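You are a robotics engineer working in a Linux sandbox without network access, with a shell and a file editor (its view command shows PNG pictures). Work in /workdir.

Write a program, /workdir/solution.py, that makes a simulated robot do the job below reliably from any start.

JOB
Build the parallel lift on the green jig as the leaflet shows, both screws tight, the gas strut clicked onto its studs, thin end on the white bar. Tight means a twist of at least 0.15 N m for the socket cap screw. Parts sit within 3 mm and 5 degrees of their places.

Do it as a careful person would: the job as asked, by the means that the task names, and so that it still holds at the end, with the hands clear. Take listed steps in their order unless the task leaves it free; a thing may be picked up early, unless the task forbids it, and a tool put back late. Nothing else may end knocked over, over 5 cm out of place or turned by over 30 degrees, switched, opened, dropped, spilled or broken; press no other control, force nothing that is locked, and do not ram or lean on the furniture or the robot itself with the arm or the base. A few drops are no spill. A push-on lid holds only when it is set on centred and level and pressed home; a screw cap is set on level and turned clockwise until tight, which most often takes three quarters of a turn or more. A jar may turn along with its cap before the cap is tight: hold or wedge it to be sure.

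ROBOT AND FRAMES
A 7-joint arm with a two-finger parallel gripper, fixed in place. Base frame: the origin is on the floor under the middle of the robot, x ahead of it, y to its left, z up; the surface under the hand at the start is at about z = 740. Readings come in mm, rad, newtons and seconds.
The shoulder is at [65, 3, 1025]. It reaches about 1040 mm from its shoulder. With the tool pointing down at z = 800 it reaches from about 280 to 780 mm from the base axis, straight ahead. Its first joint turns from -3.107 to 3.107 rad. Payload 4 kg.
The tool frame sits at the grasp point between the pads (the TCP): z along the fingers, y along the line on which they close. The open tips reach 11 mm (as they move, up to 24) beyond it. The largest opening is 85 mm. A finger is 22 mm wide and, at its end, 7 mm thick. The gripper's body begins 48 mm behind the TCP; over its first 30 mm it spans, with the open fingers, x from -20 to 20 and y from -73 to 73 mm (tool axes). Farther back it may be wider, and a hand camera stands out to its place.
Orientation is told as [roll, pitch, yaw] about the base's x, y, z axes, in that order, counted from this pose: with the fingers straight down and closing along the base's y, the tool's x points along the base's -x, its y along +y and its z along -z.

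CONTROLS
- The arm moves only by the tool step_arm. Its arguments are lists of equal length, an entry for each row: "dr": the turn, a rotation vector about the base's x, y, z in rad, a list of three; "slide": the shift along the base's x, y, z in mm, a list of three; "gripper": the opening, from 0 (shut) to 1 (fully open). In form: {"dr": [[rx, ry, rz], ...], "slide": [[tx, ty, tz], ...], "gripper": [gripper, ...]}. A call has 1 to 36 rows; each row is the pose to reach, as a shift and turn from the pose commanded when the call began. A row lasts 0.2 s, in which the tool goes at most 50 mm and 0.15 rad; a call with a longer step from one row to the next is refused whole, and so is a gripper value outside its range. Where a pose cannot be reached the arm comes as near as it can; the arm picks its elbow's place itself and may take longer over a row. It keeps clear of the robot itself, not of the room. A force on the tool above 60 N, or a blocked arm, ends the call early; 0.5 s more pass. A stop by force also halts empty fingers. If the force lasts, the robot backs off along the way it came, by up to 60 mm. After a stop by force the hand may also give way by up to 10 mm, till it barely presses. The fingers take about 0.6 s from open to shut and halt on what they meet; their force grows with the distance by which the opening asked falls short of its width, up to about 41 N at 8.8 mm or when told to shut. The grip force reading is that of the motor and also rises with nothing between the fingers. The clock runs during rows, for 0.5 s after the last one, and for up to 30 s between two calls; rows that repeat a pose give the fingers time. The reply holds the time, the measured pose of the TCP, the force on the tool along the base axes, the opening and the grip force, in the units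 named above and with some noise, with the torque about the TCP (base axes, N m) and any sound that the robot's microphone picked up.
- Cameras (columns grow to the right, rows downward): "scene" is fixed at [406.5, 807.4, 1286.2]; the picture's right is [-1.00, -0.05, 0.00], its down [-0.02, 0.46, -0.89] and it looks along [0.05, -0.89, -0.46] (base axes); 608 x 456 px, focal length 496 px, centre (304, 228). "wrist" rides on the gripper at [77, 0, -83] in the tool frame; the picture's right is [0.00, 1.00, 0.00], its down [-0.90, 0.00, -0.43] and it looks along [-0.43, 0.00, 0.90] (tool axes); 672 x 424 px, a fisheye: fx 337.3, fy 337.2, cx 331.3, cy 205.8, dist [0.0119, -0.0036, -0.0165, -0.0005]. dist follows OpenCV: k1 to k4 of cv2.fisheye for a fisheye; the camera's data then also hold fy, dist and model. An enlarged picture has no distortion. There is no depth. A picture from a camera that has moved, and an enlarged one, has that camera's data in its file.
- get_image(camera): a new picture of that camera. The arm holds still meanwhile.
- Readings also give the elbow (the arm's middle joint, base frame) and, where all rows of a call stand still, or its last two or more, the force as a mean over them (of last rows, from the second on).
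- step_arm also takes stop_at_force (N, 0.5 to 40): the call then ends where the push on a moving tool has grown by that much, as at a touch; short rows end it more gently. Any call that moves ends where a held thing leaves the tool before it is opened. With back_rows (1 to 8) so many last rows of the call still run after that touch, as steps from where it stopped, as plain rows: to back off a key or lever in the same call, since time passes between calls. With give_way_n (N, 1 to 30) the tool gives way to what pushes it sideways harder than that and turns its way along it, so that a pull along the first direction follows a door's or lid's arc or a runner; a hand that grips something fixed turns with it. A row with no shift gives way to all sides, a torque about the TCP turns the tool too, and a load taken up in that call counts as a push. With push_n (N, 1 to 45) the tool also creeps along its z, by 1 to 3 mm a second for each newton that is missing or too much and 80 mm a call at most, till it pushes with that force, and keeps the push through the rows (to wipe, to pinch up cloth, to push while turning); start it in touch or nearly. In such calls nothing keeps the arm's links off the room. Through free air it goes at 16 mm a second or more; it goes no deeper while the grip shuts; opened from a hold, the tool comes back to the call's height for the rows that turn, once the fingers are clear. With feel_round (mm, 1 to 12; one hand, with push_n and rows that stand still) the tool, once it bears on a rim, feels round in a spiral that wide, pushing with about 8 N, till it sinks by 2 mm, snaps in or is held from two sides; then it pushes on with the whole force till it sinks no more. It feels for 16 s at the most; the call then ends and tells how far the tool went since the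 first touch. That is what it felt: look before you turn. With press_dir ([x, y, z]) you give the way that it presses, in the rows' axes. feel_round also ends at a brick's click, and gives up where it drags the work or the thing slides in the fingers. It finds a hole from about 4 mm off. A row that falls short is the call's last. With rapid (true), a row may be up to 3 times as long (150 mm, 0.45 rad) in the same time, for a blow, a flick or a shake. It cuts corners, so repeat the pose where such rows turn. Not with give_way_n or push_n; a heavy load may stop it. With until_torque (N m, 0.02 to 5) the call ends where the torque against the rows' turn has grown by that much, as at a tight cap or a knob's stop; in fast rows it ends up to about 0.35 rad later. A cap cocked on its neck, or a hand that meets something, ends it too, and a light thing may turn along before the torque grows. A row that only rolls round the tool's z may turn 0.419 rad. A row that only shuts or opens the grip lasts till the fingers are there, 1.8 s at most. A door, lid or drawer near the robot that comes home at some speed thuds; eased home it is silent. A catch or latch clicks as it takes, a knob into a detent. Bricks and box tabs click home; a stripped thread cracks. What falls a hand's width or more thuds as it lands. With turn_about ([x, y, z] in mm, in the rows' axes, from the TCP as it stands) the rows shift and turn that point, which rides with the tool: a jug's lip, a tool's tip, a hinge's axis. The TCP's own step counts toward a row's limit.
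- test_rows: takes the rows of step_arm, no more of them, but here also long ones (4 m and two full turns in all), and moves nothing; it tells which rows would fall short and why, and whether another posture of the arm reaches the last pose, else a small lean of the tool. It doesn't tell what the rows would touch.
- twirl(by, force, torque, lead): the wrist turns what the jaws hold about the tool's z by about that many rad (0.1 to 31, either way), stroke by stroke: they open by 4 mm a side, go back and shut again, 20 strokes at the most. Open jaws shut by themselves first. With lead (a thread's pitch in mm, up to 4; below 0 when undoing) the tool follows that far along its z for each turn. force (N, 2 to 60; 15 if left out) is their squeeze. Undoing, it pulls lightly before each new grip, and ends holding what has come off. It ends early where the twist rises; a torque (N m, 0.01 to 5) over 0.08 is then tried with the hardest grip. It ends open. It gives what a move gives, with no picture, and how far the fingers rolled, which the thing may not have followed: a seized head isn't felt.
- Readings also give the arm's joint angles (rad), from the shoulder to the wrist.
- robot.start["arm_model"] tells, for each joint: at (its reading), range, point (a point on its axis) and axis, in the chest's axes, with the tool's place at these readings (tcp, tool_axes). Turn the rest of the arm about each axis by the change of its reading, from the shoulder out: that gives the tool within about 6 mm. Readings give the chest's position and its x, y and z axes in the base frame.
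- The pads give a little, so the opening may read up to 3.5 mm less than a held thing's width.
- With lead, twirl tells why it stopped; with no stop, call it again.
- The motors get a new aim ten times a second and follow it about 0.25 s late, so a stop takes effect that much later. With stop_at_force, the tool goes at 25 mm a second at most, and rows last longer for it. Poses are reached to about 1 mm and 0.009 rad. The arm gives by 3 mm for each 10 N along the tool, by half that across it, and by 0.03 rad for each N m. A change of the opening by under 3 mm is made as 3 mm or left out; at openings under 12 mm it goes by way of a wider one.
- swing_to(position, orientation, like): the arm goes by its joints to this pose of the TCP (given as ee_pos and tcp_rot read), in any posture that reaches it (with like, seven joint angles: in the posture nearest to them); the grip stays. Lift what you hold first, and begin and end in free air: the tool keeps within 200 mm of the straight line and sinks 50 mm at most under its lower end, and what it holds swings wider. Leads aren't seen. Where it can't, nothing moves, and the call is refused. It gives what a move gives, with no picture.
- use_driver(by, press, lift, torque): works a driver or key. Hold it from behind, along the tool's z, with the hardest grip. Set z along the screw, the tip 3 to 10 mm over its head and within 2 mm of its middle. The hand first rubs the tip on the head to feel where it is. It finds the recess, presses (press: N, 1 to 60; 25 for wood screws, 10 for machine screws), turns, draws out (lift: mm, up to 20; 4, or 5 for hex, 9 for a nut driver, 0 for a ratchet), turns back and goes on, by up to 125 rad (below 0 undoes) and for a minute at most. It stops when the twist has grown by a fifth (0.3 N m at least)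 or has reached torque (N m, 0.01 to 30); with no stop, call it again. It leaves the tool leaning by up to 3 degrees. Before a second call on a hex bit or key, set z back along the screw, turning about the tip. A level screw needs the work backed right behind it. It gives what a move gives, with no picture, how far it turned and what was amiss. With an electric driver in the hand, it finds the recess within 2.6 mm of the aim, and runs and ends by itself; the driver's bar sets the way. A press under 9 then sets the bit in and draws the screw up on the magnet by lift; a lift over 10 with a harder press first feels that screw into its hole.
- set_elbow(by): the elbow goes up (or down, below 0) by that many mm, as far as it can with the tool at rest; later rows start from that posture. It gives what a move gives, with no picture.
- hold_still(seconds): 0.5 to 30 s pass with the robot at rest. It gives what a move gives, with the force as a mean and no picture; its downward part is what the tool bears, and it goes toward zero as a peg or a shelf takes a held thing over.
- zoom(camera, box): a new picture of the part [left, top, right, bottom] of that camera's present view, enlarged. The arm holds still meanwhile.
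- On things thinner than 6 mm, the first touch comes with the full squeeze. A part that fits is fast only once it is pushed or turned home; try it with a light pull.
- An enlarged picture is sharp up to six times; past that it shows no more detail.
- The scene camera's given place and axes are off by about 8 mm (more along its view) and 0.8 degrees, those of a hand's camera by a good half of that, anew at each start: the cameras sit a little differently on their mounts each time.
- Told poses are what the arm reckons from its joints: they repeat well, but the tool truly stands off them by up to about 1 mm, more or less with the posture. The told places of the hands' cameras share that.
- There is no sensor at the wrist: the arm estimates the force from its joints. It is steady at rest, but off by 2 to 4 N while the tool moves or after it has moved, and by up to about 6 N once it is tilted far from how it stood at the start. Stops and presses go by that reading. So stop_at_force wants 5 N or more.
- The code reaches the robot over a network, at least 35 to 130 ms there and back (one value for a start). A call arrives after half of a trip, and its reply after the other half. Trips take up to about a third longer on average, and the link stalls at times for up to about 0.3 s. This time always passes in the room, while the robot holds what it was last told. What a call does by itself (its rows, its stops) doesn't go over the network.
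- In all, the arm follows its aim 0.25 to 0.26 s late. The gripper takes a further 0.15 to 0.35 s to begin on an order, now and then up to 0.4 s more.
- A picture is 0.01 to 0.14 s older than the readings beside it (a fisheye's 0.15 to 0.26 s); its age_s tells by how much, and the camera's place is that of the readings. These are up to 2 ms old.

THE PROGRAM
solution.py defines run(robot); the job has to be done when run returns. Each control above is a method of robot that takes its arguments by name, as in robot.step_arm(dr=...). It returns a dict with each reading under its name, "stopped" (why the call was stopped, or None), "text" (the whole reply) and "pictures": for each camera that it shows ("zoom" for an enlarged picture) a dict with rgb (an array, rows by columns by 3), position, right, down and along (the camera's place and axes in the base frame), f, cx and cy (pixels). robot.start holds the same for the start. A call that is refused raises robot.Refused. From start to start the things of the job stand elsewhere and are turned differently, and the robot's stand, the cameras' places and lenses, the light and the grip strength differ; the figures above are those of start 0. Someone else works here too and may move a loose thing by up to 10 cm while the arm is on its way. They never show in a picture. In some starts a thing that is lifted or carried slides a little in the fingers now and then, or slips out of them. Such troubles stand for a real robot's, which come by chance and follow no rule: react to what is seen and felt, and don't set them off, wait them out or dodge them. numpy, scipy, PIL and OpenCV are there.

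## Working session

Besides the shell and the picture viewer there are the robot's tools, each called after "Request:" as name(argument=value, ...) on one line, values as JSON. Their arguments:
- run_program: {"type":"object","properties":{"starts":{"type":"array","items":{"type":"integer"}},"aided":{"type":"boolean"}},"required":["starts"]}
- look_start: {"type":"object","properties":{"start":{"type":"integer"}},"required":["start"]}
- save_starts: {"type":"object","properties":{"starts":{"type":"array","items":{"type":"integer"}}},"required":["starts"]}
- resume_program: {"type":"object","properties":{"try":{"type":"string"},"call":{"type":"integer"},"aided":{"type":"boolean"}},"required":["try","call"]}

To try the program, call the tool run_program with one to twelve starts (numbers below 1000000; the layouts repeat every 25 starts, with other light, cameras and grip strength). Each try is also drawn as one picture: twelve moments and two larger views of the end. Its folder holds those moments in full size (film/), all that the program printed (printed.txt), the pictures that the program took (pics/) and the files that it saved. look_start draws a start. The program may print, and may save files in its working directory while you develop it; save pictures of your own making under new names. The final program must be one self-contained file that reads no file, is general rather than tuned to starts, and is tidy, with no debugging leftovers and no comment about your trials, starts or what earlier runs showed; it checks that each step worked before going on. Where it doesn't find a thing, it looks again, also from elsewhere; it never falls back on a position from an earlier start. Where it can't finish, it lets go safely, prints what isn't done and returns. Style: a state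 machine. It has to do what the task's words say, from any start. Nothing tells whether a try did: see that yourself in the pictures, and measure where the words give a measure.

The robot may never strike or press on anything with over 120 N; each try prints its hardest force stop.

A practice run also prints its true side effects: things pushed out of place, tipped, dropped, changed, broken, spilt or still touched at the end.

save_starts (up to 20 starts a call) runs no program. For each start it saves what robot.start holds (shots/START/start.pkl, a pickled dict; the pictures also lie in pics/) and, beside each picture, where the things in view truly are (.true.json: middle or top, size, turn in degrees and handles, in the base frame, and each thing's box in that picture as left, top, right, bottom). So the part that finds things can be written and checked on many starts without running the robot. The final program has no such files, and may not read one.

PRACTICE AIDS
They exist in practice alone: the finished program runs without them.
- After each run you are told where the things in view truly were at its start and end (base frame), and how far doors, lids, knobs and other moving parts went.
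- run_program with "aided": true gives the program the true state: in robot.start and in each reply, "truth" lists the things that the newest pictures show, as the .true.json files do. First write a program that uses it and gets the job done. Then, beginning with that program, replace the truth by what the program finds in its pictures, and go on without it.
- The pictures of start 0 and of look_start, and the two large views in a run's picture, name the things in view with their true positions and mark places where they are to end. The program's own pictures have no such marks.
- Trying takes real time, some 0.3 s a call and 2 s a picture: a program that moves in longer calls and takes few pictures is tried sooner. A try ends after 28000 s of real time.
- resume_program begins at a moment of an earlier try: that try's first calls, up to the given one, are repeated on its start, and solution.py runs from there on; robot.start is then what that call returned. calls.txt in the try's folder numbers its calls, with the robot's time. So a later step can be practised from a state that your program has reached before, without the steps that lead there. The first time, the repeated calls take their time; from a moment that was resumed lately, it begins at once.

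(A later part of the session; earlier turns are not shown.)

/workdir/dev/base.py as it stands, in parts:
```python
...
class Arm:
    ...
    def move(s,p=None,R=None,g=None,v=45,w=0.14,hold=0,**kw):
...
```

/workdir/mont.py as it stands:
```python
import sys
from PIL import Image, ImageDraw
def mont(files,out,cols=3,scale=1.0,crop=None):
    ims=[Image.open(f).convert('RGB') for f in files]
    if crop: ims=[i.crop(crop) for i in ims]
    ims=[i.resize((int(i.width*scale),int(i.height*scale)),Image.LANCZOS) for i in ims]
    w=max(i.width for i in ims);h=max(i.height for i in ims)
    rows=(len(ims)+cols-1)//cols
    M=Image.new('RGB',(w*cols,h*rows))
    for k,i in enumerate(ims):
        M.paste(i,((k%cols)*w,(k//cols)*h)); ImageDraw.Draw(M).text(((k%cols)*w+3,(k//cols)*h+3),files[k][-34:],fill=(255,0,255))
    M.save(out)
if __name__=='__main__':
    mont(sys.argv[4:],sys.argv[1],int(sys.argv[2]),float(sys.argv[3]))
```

View /tmp/a.png

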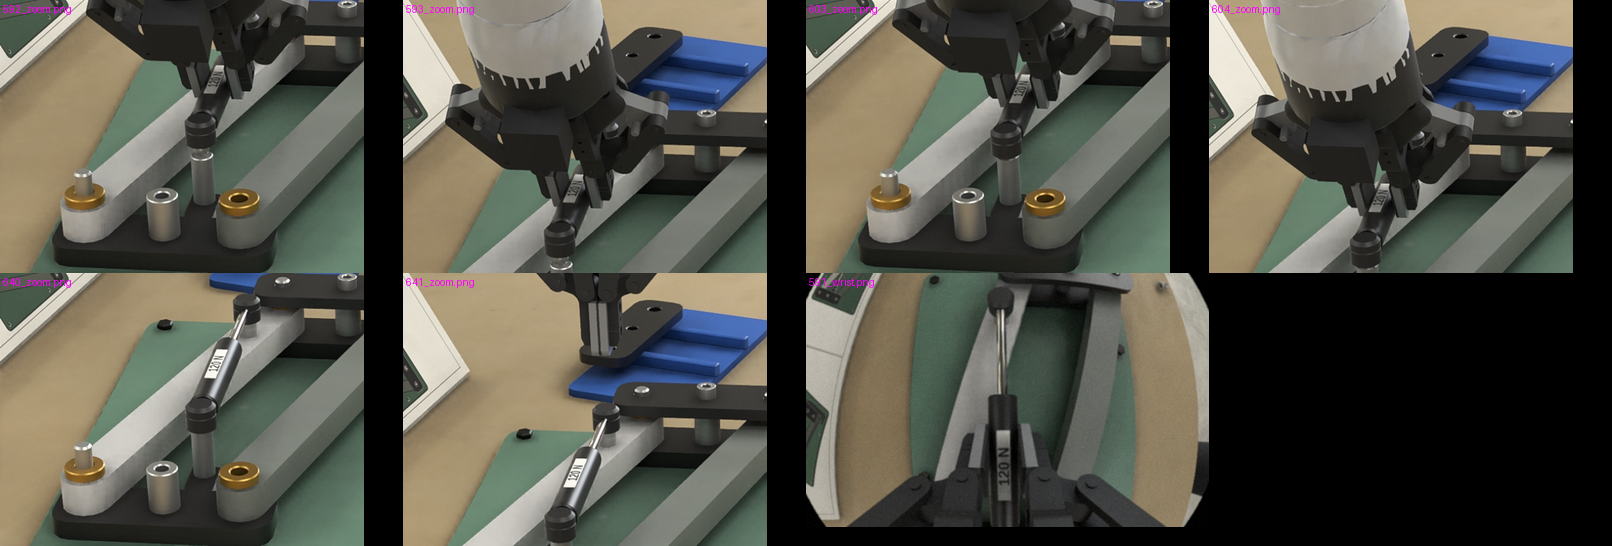

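```bash
cd /workdir
mkdir -p src; cat > src/a_geometry.py <<'E'
"""Builds the parallel lift on the green jig, as the leaflet shows it.

Lengths are in mm, angles in rad, forces in N; poses are 4 x 4 matrices in the base frame.
"""
import itertools

import cv2
import numpy as np
from scipy import ndimage
from scipy.optimize import least_squares
from scipy.spatial.transform import Rotation

# ---------------------------------------------------------------------------------------
# Geometry
# ---------------------------------------------------------------------------------------

EX, EY, EZ = np.eye(3)
TOOL_DOWN = np.diag([-1.0, 1.0, -1.0])


class Trouble(Exception):
    """A step did not work; it may be tried again."""


def wrap(angle):
    return (angle + np.pi) % (2 * np.pi) - np.pi


def unit(v):
    return v / np.maximum(np.linalg.norm(v, axis=-1, keepdims=True), 1e-12)


def rot(vector):
    return cv2.Rodrigues(np.asarray(vector, float))[0]


def rotvec(matrix):
    return Rotation.from_matrix(matrix).as_rotvec()


def level(angle):
    return np.array([np.cos(angle), np.sin(angle), 0.0])


def bearing(v):
    return np.arctan2(v[1], v[0])


def pose(place=(0, 0, 0), axes=None):
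    result = np.eye(4)
    result[:3, 3] = place
    if axes is not None:
        result[:3, :3] = axes
    return result


def flat_pose(x, y, z, yaw=0.0):
    return pose((x, y, z), rot(EZ * yaw))


def inverse(t):
    return pose(-t[:3, :3].T @ t[:3, 3], t[:3, :3].T)


def apply(t, points):
    return np.asarray(points, float) @ t[:3, :3].T + t[:3, 3]


def shifted(t, by):
    return pose(t[:3, 3] + by, t[:3, :3])


def raised(t, by):
    return shifted(t, EZ * by)


def tool_axes(heading, pitch=0.0, roll=0.0):
    """The camera's side faces the heading; with pitch > 0 the fingers point that way too."""
    return rot(EZ * heading) @ rot(EX * roll) @ rot(-EY * pitch) @ np.diag([1.0, -1.0, -1.0])


def heading_and_lean(axes):
    """Splits tool axes into a heading and a lean, the latter as a level rotation vector."""
    hinge = np.cross(-EZ, axes[:, 2])
    lean = unit(hinge) * np.arctan2(np.linalg.norm(hinge), -axes[2, 2])
    return bearing(rot(-lean) @ axes[:, 0]), lean


def rounded_box(length, width, radius, spacing=1.0):
    """The outline of a box with round corners, anticlockwise, in even steps."""
    corners = []
    for k, (sx, sy) in enumerate(((1, 1), (-1, 1), (-1, -1), (1, -1))):
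        arc = (k + np.linspace(0, 1, 13)) * np.pi / 2
        corners.append(np.c_[sx * (length / 2 - radius) + radius * np.cos(arc),
                             sy * (width / 2 - radius) + radius * np.sin(arc)])
    loop = np.vstack(corners + [corners[0][:1]])
    run = np.r_[0, np.cumsum(np.linalg.norm(np.diff(loop, axis=0), axis=1) + 1e-9)]
    at = np.linspace(0, run[-1], max(12, int(run[-1] / spacing)), endpoint=False)
    return np.c_[np.interp(at, run, loop[:, 0]), np.interp(at, run, loop[:, 1])]


def box_corners(xs, ys, zs):
    return np.array(list(itertools.product(xs, ys, zs)), float)


E
cat > src/c_hand.py <<'E'
# ---------------------------------------------------------------------------------------
# The arm and its hand
# ---------------------------------------------------------------------------------------

UPPER_ARM, FOREARM, WRIST_TO_TCP = 420.8, 314.3, 309.5
JOINT_GIVE = np.array([0.5e-6] * 4 + [2e-6] * 3)
FULL_OPENING = 85.0
CAMERA_MOUNT = pose((77, 0, -83), np.array([[0, -0.903, -0.43], [1, 0, 0], [0, -0.43, 0.903]]))


def tip_reach(opening):
    """How far the finger tips stand beyond the TCP."""
    return float(np.interp(opening, [0, 10, 20, 30, 40, 50, 60, 85],
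                           [24.1, 24.4, 24.2, 23.7, 22.7, 21.1, 18.9, 11.1]))


class Hand:
    """Moves the tool and keeps its latest readings."""

    def __init__(self, robot):
        self.robot = robot
        self.model = robot.start["arm_model"]
        self.chest = np.array(robot.start["chest position"], float)
        first_joint = self.model["point"][0]
        self.shoulder = self.chest + [first_joint[0], first_joint[1], 0.0]
        self.asked_opening = FULL_OPENING
        self.holding = False
        self.sounds = []
        self.note(robot.start)

    def note(self, reply):
        self.reply = reply
        axes = Rotation.from_euler("xyz", reply["tcp_rot"]).as_matrix() @ TOOL_DOWN
        self.pose = pose(reply["ee_pos"], axes)
        self.force = np.array(reply["wrist_force"], float)
        self.joints = np.array(reply["joint angles"], float)
        self.opening = reply["width"]
        if reply.get("heard"):
            self.sounds.append(str(reply["heard"]))
        return reply

    @property
    def place(self):
        return self.pose[:3, 3]

    def azimuth(self, place):
        return bearing(place - self.shoulder)

    def posture(self, tool):
        """Joint angles for a pose with the elbow upright, and the reach that is left."""
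        d = tool[:3, 3] - WRIST_TO_TCP * tool[:3, 2] - self.shoulder
        span = np.linalg.norm(d)
        cosine = (span ** 2 - UPPER_ARM ** 2 - FOREARM ** 2) / (2 * UPPER_ARM * FOREARM)
        elbow = np.arccos(np.clip(cosine, -1, 1))
        lift = np.arctan2(np.hypot(d[0], d[1]), d[2]) - np.arctan2(
            FOREARM * np.sin(elbow), UPPER_ARM + FOREARM * np.cos(elbow))
        m = (rot(EZ * bearing(d)) @ rot(EY * (lift + elbow))).T @ tool[:3, :3] * [-1, -1, 1]
        wrist = [-np.arctan2(m[1, 2], m[0, 2]), np.arccos(np.clip(m[2, 2], -1, 1)),
                 -np.arctan2(m[2, 1], -m[2, 0])]
        if abs(wrist[0]) > 2.0:
            wrist = [wrap(wrist[0] + np.pi), -wrist[1], wrap(wrist[2] + np.pi)]
        return np.array([bearing(d), lift, 0.0, elbow, *wrist]), UPPER_ARM + FOREARM - span

    def strain(self, tool):
        """How awkward a pose is for the arm: 0 at ease, infinite out of reach."""
        q, spare = self.posture(tool)
        if spare < 2.5 or q[3] > 2.4 or abs(q[5]) > 1.95 or abs(q[6]) > 2.85:
            return np.inf
        return (max(0, 1 - spare / 35) ** 2 * 2 + max(0, 0.45 - q[5]) * 2
                + max(0, abs(q[6]) - 2.2) * 1.5 + max(0, q[3] - 2.15) * 4)

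    def compliance(self):
        """How far the TCP gives for each newton on it, as a 3 x 3 matrix."""
        moved, points, axes = np.eye(4), [], []
        for at, point, axis, angle in zip(self.model["at"], self.model["point"],
                                          self.model["axis"], self.joints):
            points.append(apply(moved, point))
            axes.append(moved[:3, :3] @ axis)
            turn = rot(np.array(axis) * (angle - at))
            moved = moved @ pose(point - turn @ point, turn)
        jacobian = np.cross(axes, apply(moved, self.model["tcp"]) - np.array(points)).T
        along = self.pose[:3, 2]
        return jacobian * JOINT_GIVE @ jacobian.T + 0.15 * (np.eye(3) + np.outer(along, along))

    def rows(self, slides, turns=None, **options):
        turns = np.zeros((len(slides), 3)) if turns is None else turns
        return self.note(self.robot.step_arm(
            dr=np.asarray(turns, float).tolist(), slide=np.asarray(slides, float).tolist(),
            gripper=[float(self.asked_opening / FULL_OPENING)] * len(slides), **options))

    def twist(self, tool):
        """The heading counted from the arm's own direction, without passing the wrist's stop."""
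        last = self.joints[6] if tool is self.pose else self.posture(tool)[0][6]
        return last + wrap(heading_and_lean(tool[:3, :3])[0] - self.azimuth(tool[:3, 3]) - last)

    def way(self, start, end, stride=45.0):
        """Poses in a straight line from start to end, a row's step apart."""
        turn = (self.twist(end) - self.twist(start)
                + wrap(self.azimuth(end[:3, 3]) - self.azimuth(start[:3, 3])))
        heading, lean = heading_and_lean(start[:3, :3])
        more_lean = heading_and_lean(end[:3, :3])[1] - lean
        shift = end[:3, 3] - start[:3, 3]
        count = int(max(np.linalg.norm(shift) / stride,
                        (abs(turn) + np.linalg.norm(more_lean)) / 0.135)) + 1
        return [pose(start[:3, 3] + f * shift,
                     rot(lean + f * more_lean) @ tool_axes(heading + f * turn))
                for f in np.arange(1, count + 1) / count]

    def follow(self, poses, **options):
        """Runs through poses; tells whether it did so without a stop."""
        for first in range(0, len(poses), 35):
            chunk = poses[first:first + 35]
            chunk = chunk + chunk[-1:]
            turns = [rotvec(t[:3, :3] @ self.pose[:3, :3].T) for t in chunk]
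            if self.rows([t[:3, 3] - self.place for t in chunk], turns, **options)["stopped"]:
                return False
            if not self.is_at(chunk[-1], 4.0):
                return False
        return True

    def is_at(self, tool, within):
        return (np.linalg.norm(tool[:3, 3] - self.place) < within
                and np.linalg.norm(rotvec(tool[:3, :3] @ self.pose[:3, :3].T)) < within / 100)

    def go(self, *stations, stride=45.0):
        """Moves through free air by way of the given poses."""
        poses, start = [], self.pose
        for station in stations:
            poses += self.way(start, station, stride)
            start = station
        if not self.follow(poses):
            raise Trouble("the arm did not get where it was sent: %s" % self.reply["stopped"])

    def feel(self, tool, force=7.0):
        """Moves slowly to a pose; tells whether it got there without touching anything."""
        return self.follow(self.way(self.pose, tool, 4.0), stop_at_force=force)

    def settle(self, tool, within=0.45, tries=4):
        """Works off the small error that is left after a move."""
        for _ in range(tries):
            error = tool[:3, 3] - self.place
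            if np.hypot(error[0], error[1]) < within and abs(error[2]) < 2 * within:
                break
            self.rows([0.6 * error])

    def lift(self, by):
        count = int(abs(by) / 20) + 1
        self.rows([EZ * by * (k + 1) / count for k in range(count)])

    def grip(self, opening):
        self.asked_opening = opening
        self.rows(np.zeros((2, 3)))

    def swing(self, tool):
        """Goes by the joints to a pose, into the posture with the elbow upright."""
        angles = Rotation.from_matrix(tool[:3, :3] @ TOOL_DOWN).as_euler("xyz")
        self.note(self.robot.swing_to(position=tool[:3, 3].tolist(), orientation=angles.tolist(),
                                      like=self.posture(tool)[0].tolist()))

    def press(self, xy, floor, limit, step=2.5, until=None):
        """Pushes straight down over xy till the TCP is at the floor or the force at its limit.

        The arm's give would take the tool aside, so the aim is set off against it.
        Returns the force reached; the push is taken off again.
        """
        give = self.compliance()[:, 2]
        rest, aim, force = self.force[2], self.place.copy(), 0.0
        for _ in range(60):
            sag = max(0.0, self.place[2] - aim[2])
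            sag += step / 2 if sag > 1.5 else 0.0
            drop = min(step, max(0.8, self.place[2] - floor + 0.4))
            new = np.r_[xy - give[:2] / give[2] * sag, aim[2] - drop]
            stopped = self.rows([new - aim])["stopped"]
            aim = self.place.copy() if stopped else new
            force = self.force[2] - rest
            if stopped or force > limit or self.place[2] < floor or (until and until(force)):
                break
        self.pressed_to = self.place[2]
        self.rows([np.r_[xy, self.place[2]] - aim])
        return force


E
cat > dev/collect.py <<'E'
import pickle
def run(robot):
    H=Hand(robot); out=[]
    def camera_pose(T,d,h,pitch,roll=0):
        R=tool_axes(h,pitch,roll); return pose(np.array(T)-d*(R@CAMERA_MOUNT[:3,2])-R@CAMERA_MOUNT[:3,3],R)
    def shot(tag,box=None):
        o=robot.get_image(camera='wrist') if box is None else robot.zoom(camera='wrist',box=box)
        p=o['pictures']['wrist' if box is None else 'zoom']; q={k:v for k,v in p.items() if k!='rgb'}; q['png']=cv2.imencode('.png',p['rgb'])[1]
        out.append(dict(tag=tag,pic=q,truth=o.get('truth'),pose=H.pose.copy(),opening=H.opening,joints=H.joints)); return p
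    H.swing(camera_pose([560,0,740],480,0,0.44)); p=shot('first')
    a=p['rgb'].astype(float); g=((a[...,1]>a[...,0]*1.08)&(a[...,1]>a[...,2]*1.02)&(a[...,1]>40)).astype(np.uint8)
    g=cv2.morphologyEx(g,cv2.MORPH_OPEN,np.ones((5,5)));n,l,st,c=cv2.connectedComponentsWithStats(g); k=1+st[1:,4].argmax(); v,u=np.nonzero(l==k)
    x=(u-p['cx'])/p['f'];y=(v-p['cy'])/p['f'];t=np.hypot(x,y)+1e-9; d=np.array(p['along'])+(np.tan(t)/t*x)[:,None]*p['right']+(np.tan(t)/t*y)[:,None]*p['down']
    P=p['position']+d*((748-p['position'][2])/d[:,2])[:,None]; r=cv2.minAreaRect(P[:,:2].astype(np.float32)); print(np.round(r[0]),np.round(r[1]),round(r[2]))
    J=np.r_[r[0],750]
    for u,v in ((-120,380),(150,380),(150,0),(-120,0),(-120,-370),(150,-370)):
        T=J+[u,v,0]; best=None
        for d in (420,390,360):
          for k in np.arange(0,1,.04):
            Tk=T-k*300*level(H.azimuth(T)); t=camera_pose(Tk,d,H.azimuth(T),0.44); s=H.strain(t)+k*3+(420-d)/50
            if best is None or s<best[0]: best=(s,t)
        H.go(best[1]); shot('survey'); shot('surveyz',[166,5,496,335])
    c=H.azimuth(J)
    for off,h,pi,ro in (((38,124),0,0.0,0),((38,124),0,.7,0),((38,124),1.5,0,-.3),((-38,-124),-1.5,0,.3),((-38,-124),1.9,0,0)):
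        T=J+[*off,25]; t=camera_pose(T,250,H.azimuth(T)+h,pi,ro)
        for k in range(10):
            if np.isfinite(H.strain(t)): break
            ax=np.cross(level(H.azimuth(T)),EZ)*.08; t=pose(T)@pose(axes=rot(ax))@pose(-T)@t
        try:
            H.go(t); shot('cal',[221,96,441,316])
        except Trouble as e: print(e,off,h,H.joints)
    pickle.dump(out,open('data.pkl','wb'))
E
cat src/a_geometry.py src/c_hand.py dev/collect.py > solution.py
```

```text
(no output)
```

Request:
run_program(starts=[0,8], aided=true)

```text
start 0: the program ran to its end; ended at 44 s after 30 calls; force stops 0; side effects: none; picture: runs/017_start0/film.png
truly, at the start (base frame, mm): ground pivot dowel middle [428.0, 203.0, 769.0], turned -86.0 degrees; flanged bush middle [686.0, -3.0, 753.0], turned -159.0 degrees; ground pivot dowel middle [432.0, 153.0, 769.0], turned -86.0 degrees; flanged bush middle [401.0, 275.0, 753.0], turned 113.0 degrees; ground pivot dowel middle [435.0, 103.0, 769.0], turned -86.0 degrees; flanged bush middle [378.0, -45.0, 753.0], turned -4.0 degrees; ground pivot dowel middle [439.0, 53.0, 769.0], turned -86.0 degrees; flanged bush middle [419.0, -20.0, 753.0], turned 174.0 degrees; plain lift bar middle [418.0, -200.0, 750.0], turned -90.0 degrees; studded lift bar middle [696.0, 156.0, 760.0], turned 54.0 degrees; lift side plate middle [572.0, -500.0, 760.0], turned -14.0 degrees; lift side plate middle [642.0, -518.0, 760.0], turned -14.0 degrees; socket cap screw middle [380.0, -375.0, 745.0], turned 148.0 degrees; socket cap screw middle [436.0, -399.0, 745.0], turned -163.0 degrees; short gas strut middle [612.0, -373.0, 749.0], turned 0.0 degrees; pin and bush board middle [461.0, 130.0, 747.0], turned -86.0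 degrees
truly, at the end (base frame, mm): ground pivot dowel middle [428.0, 203.0, 769.0], turned -86.0 degrees; flanged bush middle [686.0, -3.0, 753.0], turned -159.0 degrees; ground pivot dowel middle [432.0, 153.0, 769.0], turned -86.0 degrees; flanged bush middle [401.0, 275.0, 753.0], turned 113.0 degrees; ground pivot dowel middle [435.0, 103.0, 769.0], turned -86.0 degrees; flanged bush middle [378.0, -45.0, 753.0], turned -4.0 degrees; ground pivot dowel middle [439.0, 53.0, 769.0], turned -86.0 degrees; flanged bush middle [419.0, -20.0, 753.0], turned 174.0 degrees; plain lift bar middle [418.0, -200.0, 750.0], turned -90.0 degrees; studded lift bar middle [696.0, 156.0, 760.0], turned 54.0 degrees; lift side plate middle [572.0, -500.0, 760.0], turned -14.0 degrees; lift side plate middle [642.0, -518.0, 760.0], turned -14.0 degrees; socket cap screw middle [380.0, -375.0, 745.0], turned 148.0 degrees; socket cap screw middle [436.0, -399.0, 745.0], turned -163.0 degrees; short gas strut middle [612.0, -373.0, 749.0], turned 0.0 degrees; side plate rest middle [607.0, -509.0, 748.0], turned -104.0 degrees
[ 598. -202.] [227. 327.] 1

start 8: the program ran to its end; ended at 43 s after 30 calls; force stops 0; side effects: none; picture: runs/017_start8/film.png
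truly, at the start (base frame, mm): ground pivot dowel middle [524.0, 343.0, 769.0], turned -81.0 degrees; flanged bush middle [765.0, 125.0, 753.0], turned 12.0 degrees; ground pivot dowel middle [531.0, 294.0, 769.0], turned -81.0 degrees; flanged bush middle [477.0, 74.0, 753.0], turned 118.0 degrees; ground pivot dowel middle [539.0, 244.0, 769.0], turned -81.0 degrees; flanged bush middle [588.0, 111.0, 753.0], turned 3.0 degrees; ground pivot dowel middle [546.0, 195.0, 769.0], turned -81.0 degrees; flanged bush middle [525.0, 54.0, 753.0], turned 90.0 degrees; plain lift bar middle [523.0, -127.0, 750.0], turned -83.0 degrees; studded lift bar middle [702.0, 275.0, 760.0], turned -84.0 degrees; lift side plate middle [646.0, -380.0, 760.0], turned 0.0 degrees; lift side plate middle [718.0, -381.0, 760.0], turned 0.0 degrees; socket cap screw middle [597.0, -467.0, 745.0], turned 127.0 degrees; socket cap screw middle [470.0, -298.0, 745.0], turned -54.0 degrees; short gas strut middle [969.0, -412.0, 749.0], turned -12.0 degrees; pin and bush board middle [563.0, 273.0, 747.0], turned -81.0 degrees
truly, at the end (base frame, mm): ground pivot dowel middle [524.0, 343.0, 769.0], turned -81.0 degrees; flanged bush middle [765.0, 125.0, 753.0], turned 12.0 degrees; ground pivot dowel middle [531.0, 294.0, 769.0], turned -81.0 degrees; flanged bush middle [477.0, 74.0, 753.0], turned 118.0 degrees; ground pivot dowel middle [539.0, 244.0, 769.0], turned -81.0 degrees; flanged bush middle [588.0, 111.0, 753.0], turned 3.0 degrees; ground pivot dowel middle [546.0, 195.0, 769.0], turned -81.0 degrees; flanged bush middle [525.0, 54.0, 753.0], turned 90.0 degrees; plain lift bar middle [523.0, -127.0, 750.0], turned -83.0 degrees; studded lift bar middle [702.0, 275.0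, 760.0], turned -84.0 degrees; lift side plate middle [646.0, -380.0, 760.0], turned 0.0 degrees; lift side plate middle [718.0, -381.0, 760.0], turned 0.0 degrees; socket cap screw middle [597.0, -467.0, 745.0], turned 127.0 degrees; socket cap screw middle [470.0, -298.0, 745.0], turned -54.0 degrees; short gas strut middle [969.0, -412.0, 749.0], turned -12.0 degrees; side plate rest middle [682.0, -380.0, 748.0], turned -90.0 degrees
[ 697. -103.] [220. 316.] 0
```

```bash
cd /workdir; ls; ls src dev runs | head -100
```

```text
dev
mont.py
pics
runs
shots
solution.py
src
start0
dev:
arm2.py
base.py
collect.py
meas.py
meas2.py

runs:
002_start0
003_start0
004_start0
005_start0
006_start0
007_start0
008_start0
009_start0
010_start0
011_start0
012_start0
013_start0
014_start0
015_start0
016_start0
017_start0
017_start8

src:
a_geometry.py
c_hand.py
```

```bash
cd /workdir; cat src/a_geometry.py src/c_hand.py; cat dev/collect.py
```

```text
"""Builds the parallel lift on the green jig, as the leaflet shows it.

Lengths are in mm, angles in rad, forces in N; poses are 4 x 4 matrices in the base frame.
"""
import itertools

import cv2
import numpy as np
from scipy import ndimage
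from scipy.optimize import least_squares
from scipy.spatial.transform import Rotation

# ---------------------------------------------------------------------------------------
# Geometry
# ---------------------------------------------------------------------------------------

EX, EY, EZ = np.eye(3)
TOOL_DOWN = np.diag([-1.0, 1.0, -1.0])


class Trouble(Exception):
    """A step did not work; it may be tried again."""


def wrap(angle):
    return (angle + np.pi) % (2 * np.pi) - np.pi


def unit(v):
    return v / np.maximum(np.linalg.norm(v, axis=-1, keepdims=True), 1e-12)


def rot(vector):
    return cv2.Rodrigues(np.asarray(vector, float))[0]


def rotvec(matrix):
    return Rotation.from_matrix(matrix).as_rotvec()


def level(angle):
    return np.array([np.cos(angle), np.sin(angle), 0.0])


def bearing(v):
    return np.arctan2(v[1], v[0])


def pose(place=(0, 0, 0), axes=None):
    result = np.eye(4)
    result[:3, 3] = place
    if axes is not None:
        result[:3, :3] = axes
    return result


def flat_pose(x, y, z, yaw=0.0):
    return pose((x, y, z), rot(EZ * yaw))


def inverse(t):
    return pose(-t[:3, :3].T @ t[:3, 3], t[:3, :3].T)


def apply(t, points):
    return np.asarray(points, float) @ t[:3, :3].T + t[:3, 3]


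def shifted(t, by):
    return pose(t[:3, 3] + by, t[:3, :3])


def raised(t, by):
    return shifted(t, EZ * by)


def tool_axes(heading, pitch=0.0, roll=0.0):
    """The camera's side faces the heading; with pitch > 0 the fingers point that way too."""
    return rot(EZ * heading) @ rot(EX * roll) @ rot(-EY * pitch) @ np.diag([1.0, -1.0, -1.0])


def heading_and_lean(axes):
    """Splits tool axes into a heading and a lean, the latter as a level rotation vector."""
    hinge = np.cross(-EZ, axes[:, 2])
    lean = unit(hinge) * np.arctan2(np.linalg.norm(hinge), -axes[2, 2])
    return bearing(rot(-lean) @ axes[:, 0]), lean


def rounded_box(length, width, radius, spacing=1.0):
    """The outline of a box with round corners, anticlockwise, in even steps."""
    corners = []
    for k, (sx, sy) in enumerate(((1, 1), (-1, 1), (-1, -1), (1, -1))):
        arc = (k + np.linspace(0, 1, 13)) * np.pi / 2
        corners.append(np.c_[sx * (length / 2 - radius) + radius * np.cos(arc),
                             sy * (width / 2 - radius) + radius * np.sin(arc)])
    loop = np.vstack(corners + [corners[0][:1]])
    run = np.r_[0, np.cumsum(np.linalg.norm(np.diff(loop, axis=0), axis=1) + 1e-9)]
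    at = np.linspace(0, run[-1], max(12, int(run[-1] / spacing)), endpoint=False)
    return np.c_[np.interp(at, run, loop[:, 0]), np.interp(at, run, loop[:, 1])]


def box_corners(xs, ys, zs):
    return np.array(list(itertools.product(xs, ys, zs)), float)


# ---------------------------------------------------------------------------------------
# The arm and its hand
# ---------------------------------------------------------------------------------------

UPPER_ARM, FOREARM, WRIST_TO_TCP = 420.8, 314.3, 309.5
JOINT_GIVE = np.array([0.5e-6] * 4 + [2e-6] * 3)
FULL_OPENING = 85.0
CAMERA_MOUNT = pose((77, 0, -83), np.array([[0, -0.903, -0.43], [1, 0, 0], [0, -0.43, 0.903]]))


def tip_reach(opening):
    """How far the finger tips stand beyond the TCP."""
    return float(np.interp(opening, [0, 10, 20, 30, 40, 50, 60, 85],
                           [24.1, 24.4, 24.2, 23.7, 22.7, 21.1, 18.9, 11.1]))


class Hand:
    """Moves the tool and keeps its latest readings."""

    def __init__(self, robot):
        self.robot = robot
        self.model = robot.start["arm_model"]
        self.chest = np.array(robot.start["chest position"], float)
        first_joint = self.model["point"][0]
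        self.shoulder = self.chest + [first_joint[0], first_joint[1], 0.0]
        self.asked_opening = FULL_OPENING
        self.holding = False
        self.sounds = []
        self.note(robot.start)

    def note(self, reply):
        self.reply = reply
        axes = Rotation.from_euler("xyz", reply["tcp_rot"]).as_matrix() @ TOOL_DOWN
        self.pose = pose(reply["ee_pos"], axes)
        self.force = np.array(reply["wrist_force"], float)
        self.joints = np.array(reply["joint angles"], float)
        self.opening = reply["width"]
        if reply.get("heard"):
            self.sounds.append(str(reply["heard"]))
        return reply

    @property
    def place(self):
        return self.pose[:3, 3]

    def azimuth(self, place):
        return bearing(place - self.shoulder)

    def posture(self, tool):
        """Joint angles for a pose with the elbow upright, and the reach that is left."""
        d = tool[:3, 3] - WRIST_TO_TCP * tool[:3, 2] - self.shoulder
        span = np.linalg.norm(d)
        cosine = (span ** 2 - UPPER_ARM ** 2 - FOREARM ** 2) / (2 * UPPER_ARM * FOREARM)
        elbow = np.arccos(np.clip(cosine, -1, 1))
        lift = np.arctan2(np.hypot(d[0], d[1]), d[2]) - np.arctan2(
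            FOREARM * np.sin(elbow), UPPER_ARM + FOREARM * np.cos(elbow))
        m = (rot(EZ * bearing(d)) @ rot(EY * (lift + elbow))).T @ tool[:3, :3] * [-1, -1, 1]
        wrist = [-np.arctan2(m[1, 2], m[0, 2]), np.arccos(np.clip(m[2, 2], -1, 1)),
                 -np.arctan2(m[2, 1], -m[2, 0])]
        if abs(wrist[0]) > 2.0:
            wrist = [wrap(wrist[0] + np.pi), -wrist[1], wrap(wrist[2] + np.pi)]
        return np.array([bearing(d), lift, 0.0, elbow, *wrist]), UPPER_ARM + FOREARM - span

    def strain(self, tool):
        """How awkward a pose is for the arm: 0 at ease, infinite out of reach."""
        q, spare = self.posture(tool)
        if spare < 2.5 or q[3] > 2.4 or abs(q[5]) > 1.95 or abs(q[6]) > 2.85:
            return np.inf
        return (max(0, 1 - spare / 35) ** 2 * 2 + max(0, 0.45 - q[5]) * 2
                + max(0, abs(q[6]) - 2.2) * 1.5 + max(0, q[3] - 2.15) * 4)

    def compliance(self):
        """How far the TCP gives for each newton on it, as a 3 x 3 matrix."""
        moved, points, axes = np.eye(4), [], []
        for at, point, axis, angle in zip(self.model["at"], self.model["point"],
                                          self.model["axis"], self.joints):
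            points.append(apply(moved, point))
            axes.append(moved[:3, :3] @ axis)
            turn = rot(np.array(axis) * (angle - at))
            moved = moved @ pose(point - turn @ point, turn)
        jacobian = np.cross(axes, apply(moved, self.model["tcp"]) - np.array(points)).T
        along = self.pose[:3, 2]
        return jacobian * JOINT_GIVE @ jacobian.T + 0.15 * (np.eye(3) + np.outer(along, along))

    def rows(self, slides, turns=None, **options):
        turns = np.zeros((len(slides), 3)) if turns is None else turns
        return self.note(self.robot.step_arm(
            dr=np.asarray(turns, float).tolist(), slide=np.asarray(slides, float).tolist(),
            gripper=[float(self.asked_opening / FULL_OPENING)] * len(slides), **options))

    def twist(self, tool):
        """The heading counted from the arm's own direction, without passing the wrist's stop."""
        last = self.joints[6] if tool is self.pose else self.posture(tool)[0][6]
        return last + wrap(heading_and_lean(tool[:3, :3])[0] - self.azimuth(tool[:3, 3]) - last)

    def way(self, start, end, stride=45.0):
        """Poses in a straight line from start to end, a row's step apart."""
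        turn = (self.twist(end) - self.twist(start)
                + wrap(self.azimuth(end[:3, 3]) - self.azimuth(start[:3, 3])))
        heading, lean = heading_and_lean(start[:3, :3])
        more_lean = heading_and_lean(end[:3, :3])[1] - lean
        shift = end[:3, 3] - start[:3, 3]
        count = int(max(np.linalg.norm(shift) / stride,
                        (abs(turn) + np.linalg.norm(more_lean)) / 0.135)) + 1
        return [pose(start[:3, 3] + f * shift,
                     rot(lean + f * more_lean) @ tool_axes(heading + f * turn))
                for f in np.arange(1, count + 1) / count]

    def follow(self, poses, **options):
        """Runs through poses; tells whether it did so without a stop."""
        for first in range(0, len(poses), 35):
            chunk = poses[first:first + 35]
            chunk = chunk + chunk[-1:]
            turns = [rotvec(t[:3, :3] @ self.pose[:3, :3].T) for t in chunk]
            if self.rows([t[:3, 3] - self.place for t in chunk], turns, **options)["stopped"]:
                return False
            if not self.is_at(chunk[-1], 4.0):
                return False
        return True

    def is_at(self, tool, within):
        return (np.linalg.norm(tool[:3, 3] - self.place) < within
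                and np.linalg.norm(rotvec(tool[:3, :3] @ self.pose[:3, :3].T)) < within / 100)

    def go(self, *stations, stride=45.0):
        """Moves through free air by way of the given poses."""
        poses, start = [], self.pose
        for station in stations:
            poses += self.way(start, station, stride)
            start = station
        if not self.follow(poses):
            raise Trouble("the arm did not get where it was sent: %s" % self.reply["stopped"])

    def feel(self, tool, force=7.0):
        """Moves slowly to a pose; tells whether it got there without touching anything."""
        return self.follow(self.way(self.pose, tool, 4.0), stop_at_force=force)

    def settle(self, tool, within=0.45, tries=4):
        """Works off the small error that is left after a move."""
        for _ in range(tries):
            error = tool[:3, 3] - self.place
            if np.hypot(error[0], error[1]) < within and abs(error[2]) < 2 * within:
                break
            self.rows([0.6 * error])

    def lift(self, by):
        count = int(abs(by) / 20) + 1
        self.rows([EZ * by * (k + 1) / count for k in range(count)])

    def grip(self, opening):
        self.asked_opening = opening
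        self.rows(np.zeros((2, 3)))

    def swing(self, tool):
        """Goes by the joints to a pose, into the posture with the elbow upright."""
        angles = Rotation.from_matrix(tool[:3, :3] @ TOOL_DOWN).as_euler("xyz")
        self.note(self.robot.swing_to(position=tool[:3, 3].tolist(), orientation=angles.tolist(),
                                      like=self.posture(tool)[0].tolist()))

    def press(self, xy, floor, limit, step=2.5, until=None):
        """Pushes straight down over xy till the TCP is at the floor or the force at its limit.

        The arm's give would take the tool aside, so the aim is set off against it.
        Returns the force reached; the push is taken off again.
        """
        give = self.compliance()[:, 2]
        rest, aim, force = self.force[2], self.place.copy(), 0.0
        for _ in range(60):
            sag = max(0.0, self.place[2] - aim[2])
            sag += step / 2 if sag > 1.5 else 0.0
            drop = min(step, max(0.8, self.place[2] - floor + 0.4))
            new = np.r_[xy - give[:2] / give[2] * sag, aim[2] - drop]
            stopped = self.rows([new - aim])["stopped"]
            aim = self.place.copy() if stopped else new
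            force = self.force[2] - rest
            if stopped or force > limit or self.place[2] < floor or (until and until(force)):
                break
        self.pressed_to = self.place[2]
        self.rows([np.r_[xy, self.place[2]] - aim])
        return force


import pickle
def run(robot):
    H=Hand(robot); out=[]
    def camera_pose(T,d,h,pitch,roll=0):
        R=tool_axes(h,pitch,roll); return pose(np.array(T)-d*(R@CAMERA_MOUNT[:3,2])-R@CAMERA_MOUNT[:3,3],R)
    def shot(tag,box=None):
        o=robot.get_image(camera='wrist') if box is None else robot.zoom(camera='wrist',box=box)
        p=o['pictures']['wrist' if box is None else 'zoom']; q={k:v for k,v in p.items() if k!='rgb'}; q['png']=cv2.imencode('.png',p['rgb'])[1]
        out.append(dict(tag=tag,pic=q,truth=o.get('truth'),pose=H.pose.copy(),opening=H.opening,joints=H.joints)); return p
    H.swing(camera_pose([560,0,740],480,0,0.44)); p=shot('first')
    a=p['rgb'].astype(float); g=((a[...,1]>a[...,0]*1.08)&(a[...,1]>a[...,2]*1.02)&(a[...,1]>40)).astype(np.uint8)
    g=cv2.morphologyEx(g,cv2.MORPH_OPEN,np.ones((5,5)));n,l,st,c=cv2.connectedComponentsWithStats(g); k=1+st[1:,4].argmax(); v,u=np.nonzero(l==k)
    x=(u-p['cx'])/p['f'];y=(v-p['cy'])/p['f'];t=np.hypot(x,y)+1e-9; d=np.array(p['along'])+(np.tan(t)/t*x)[:,None]*p['right']+(np.tan(t)/t*y)[:,None]*p['down']
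    P=p['position']+d*((748-p['position'][2])/d[:,2])[:,None]; r=cv2.minAreaRect(P[:,:2].astype(np.float32)); print(np.round(r[0]),np.round(r[1]),round(r[2]))
    J=np.r_[r[0],750]
    for u,v in ((-120,380),(150,380),(150,0),(-120,0),(-120,-370),(150,-370)):
        T=J+[u,v,0]; best=None
        for d in (420,390,360):
          for k in np.arange(0,1,.04):
            Tk=T-k*300*level(H.azimuth(T)); t=camera_pose(Tk,d,H.azimuth(T),0.44); s=H.strain(t)+k*3+(420-d)/50
            if best is None or s<best[0]: best=(s,t)
        H.go(best[1]); shot('survey'); shot('surveyz',[166,5,496,335])
    c=H.azimuth(J)
    for off,h,pi,ro in (((38,124),0,0.0,0),((38,124),0,.7,0),((38,124),1.5,0,-.3),((-38,-124),-1.5,0,.3),((-38,-124),1.9,0,0)):
        T=J+[*off,25]; t=camera_pose(T,250,H.azimuth(T)+h,pi,ro)
        for k in range(10):
            if np.isfinite(H.strain(t)): break
            ax=np.cross(level(H.azimuth(T)),EZ)*.08; t=pose(T)@pose(axes=rot(ax))@pose(-T)@t
        try:
            H.go(t); shot('cal',[221,96,441,316])
        except Trouble as e: print(e,off,h,H.joints)
    pickle.dump(out,open('data.pkl','wb'))
```

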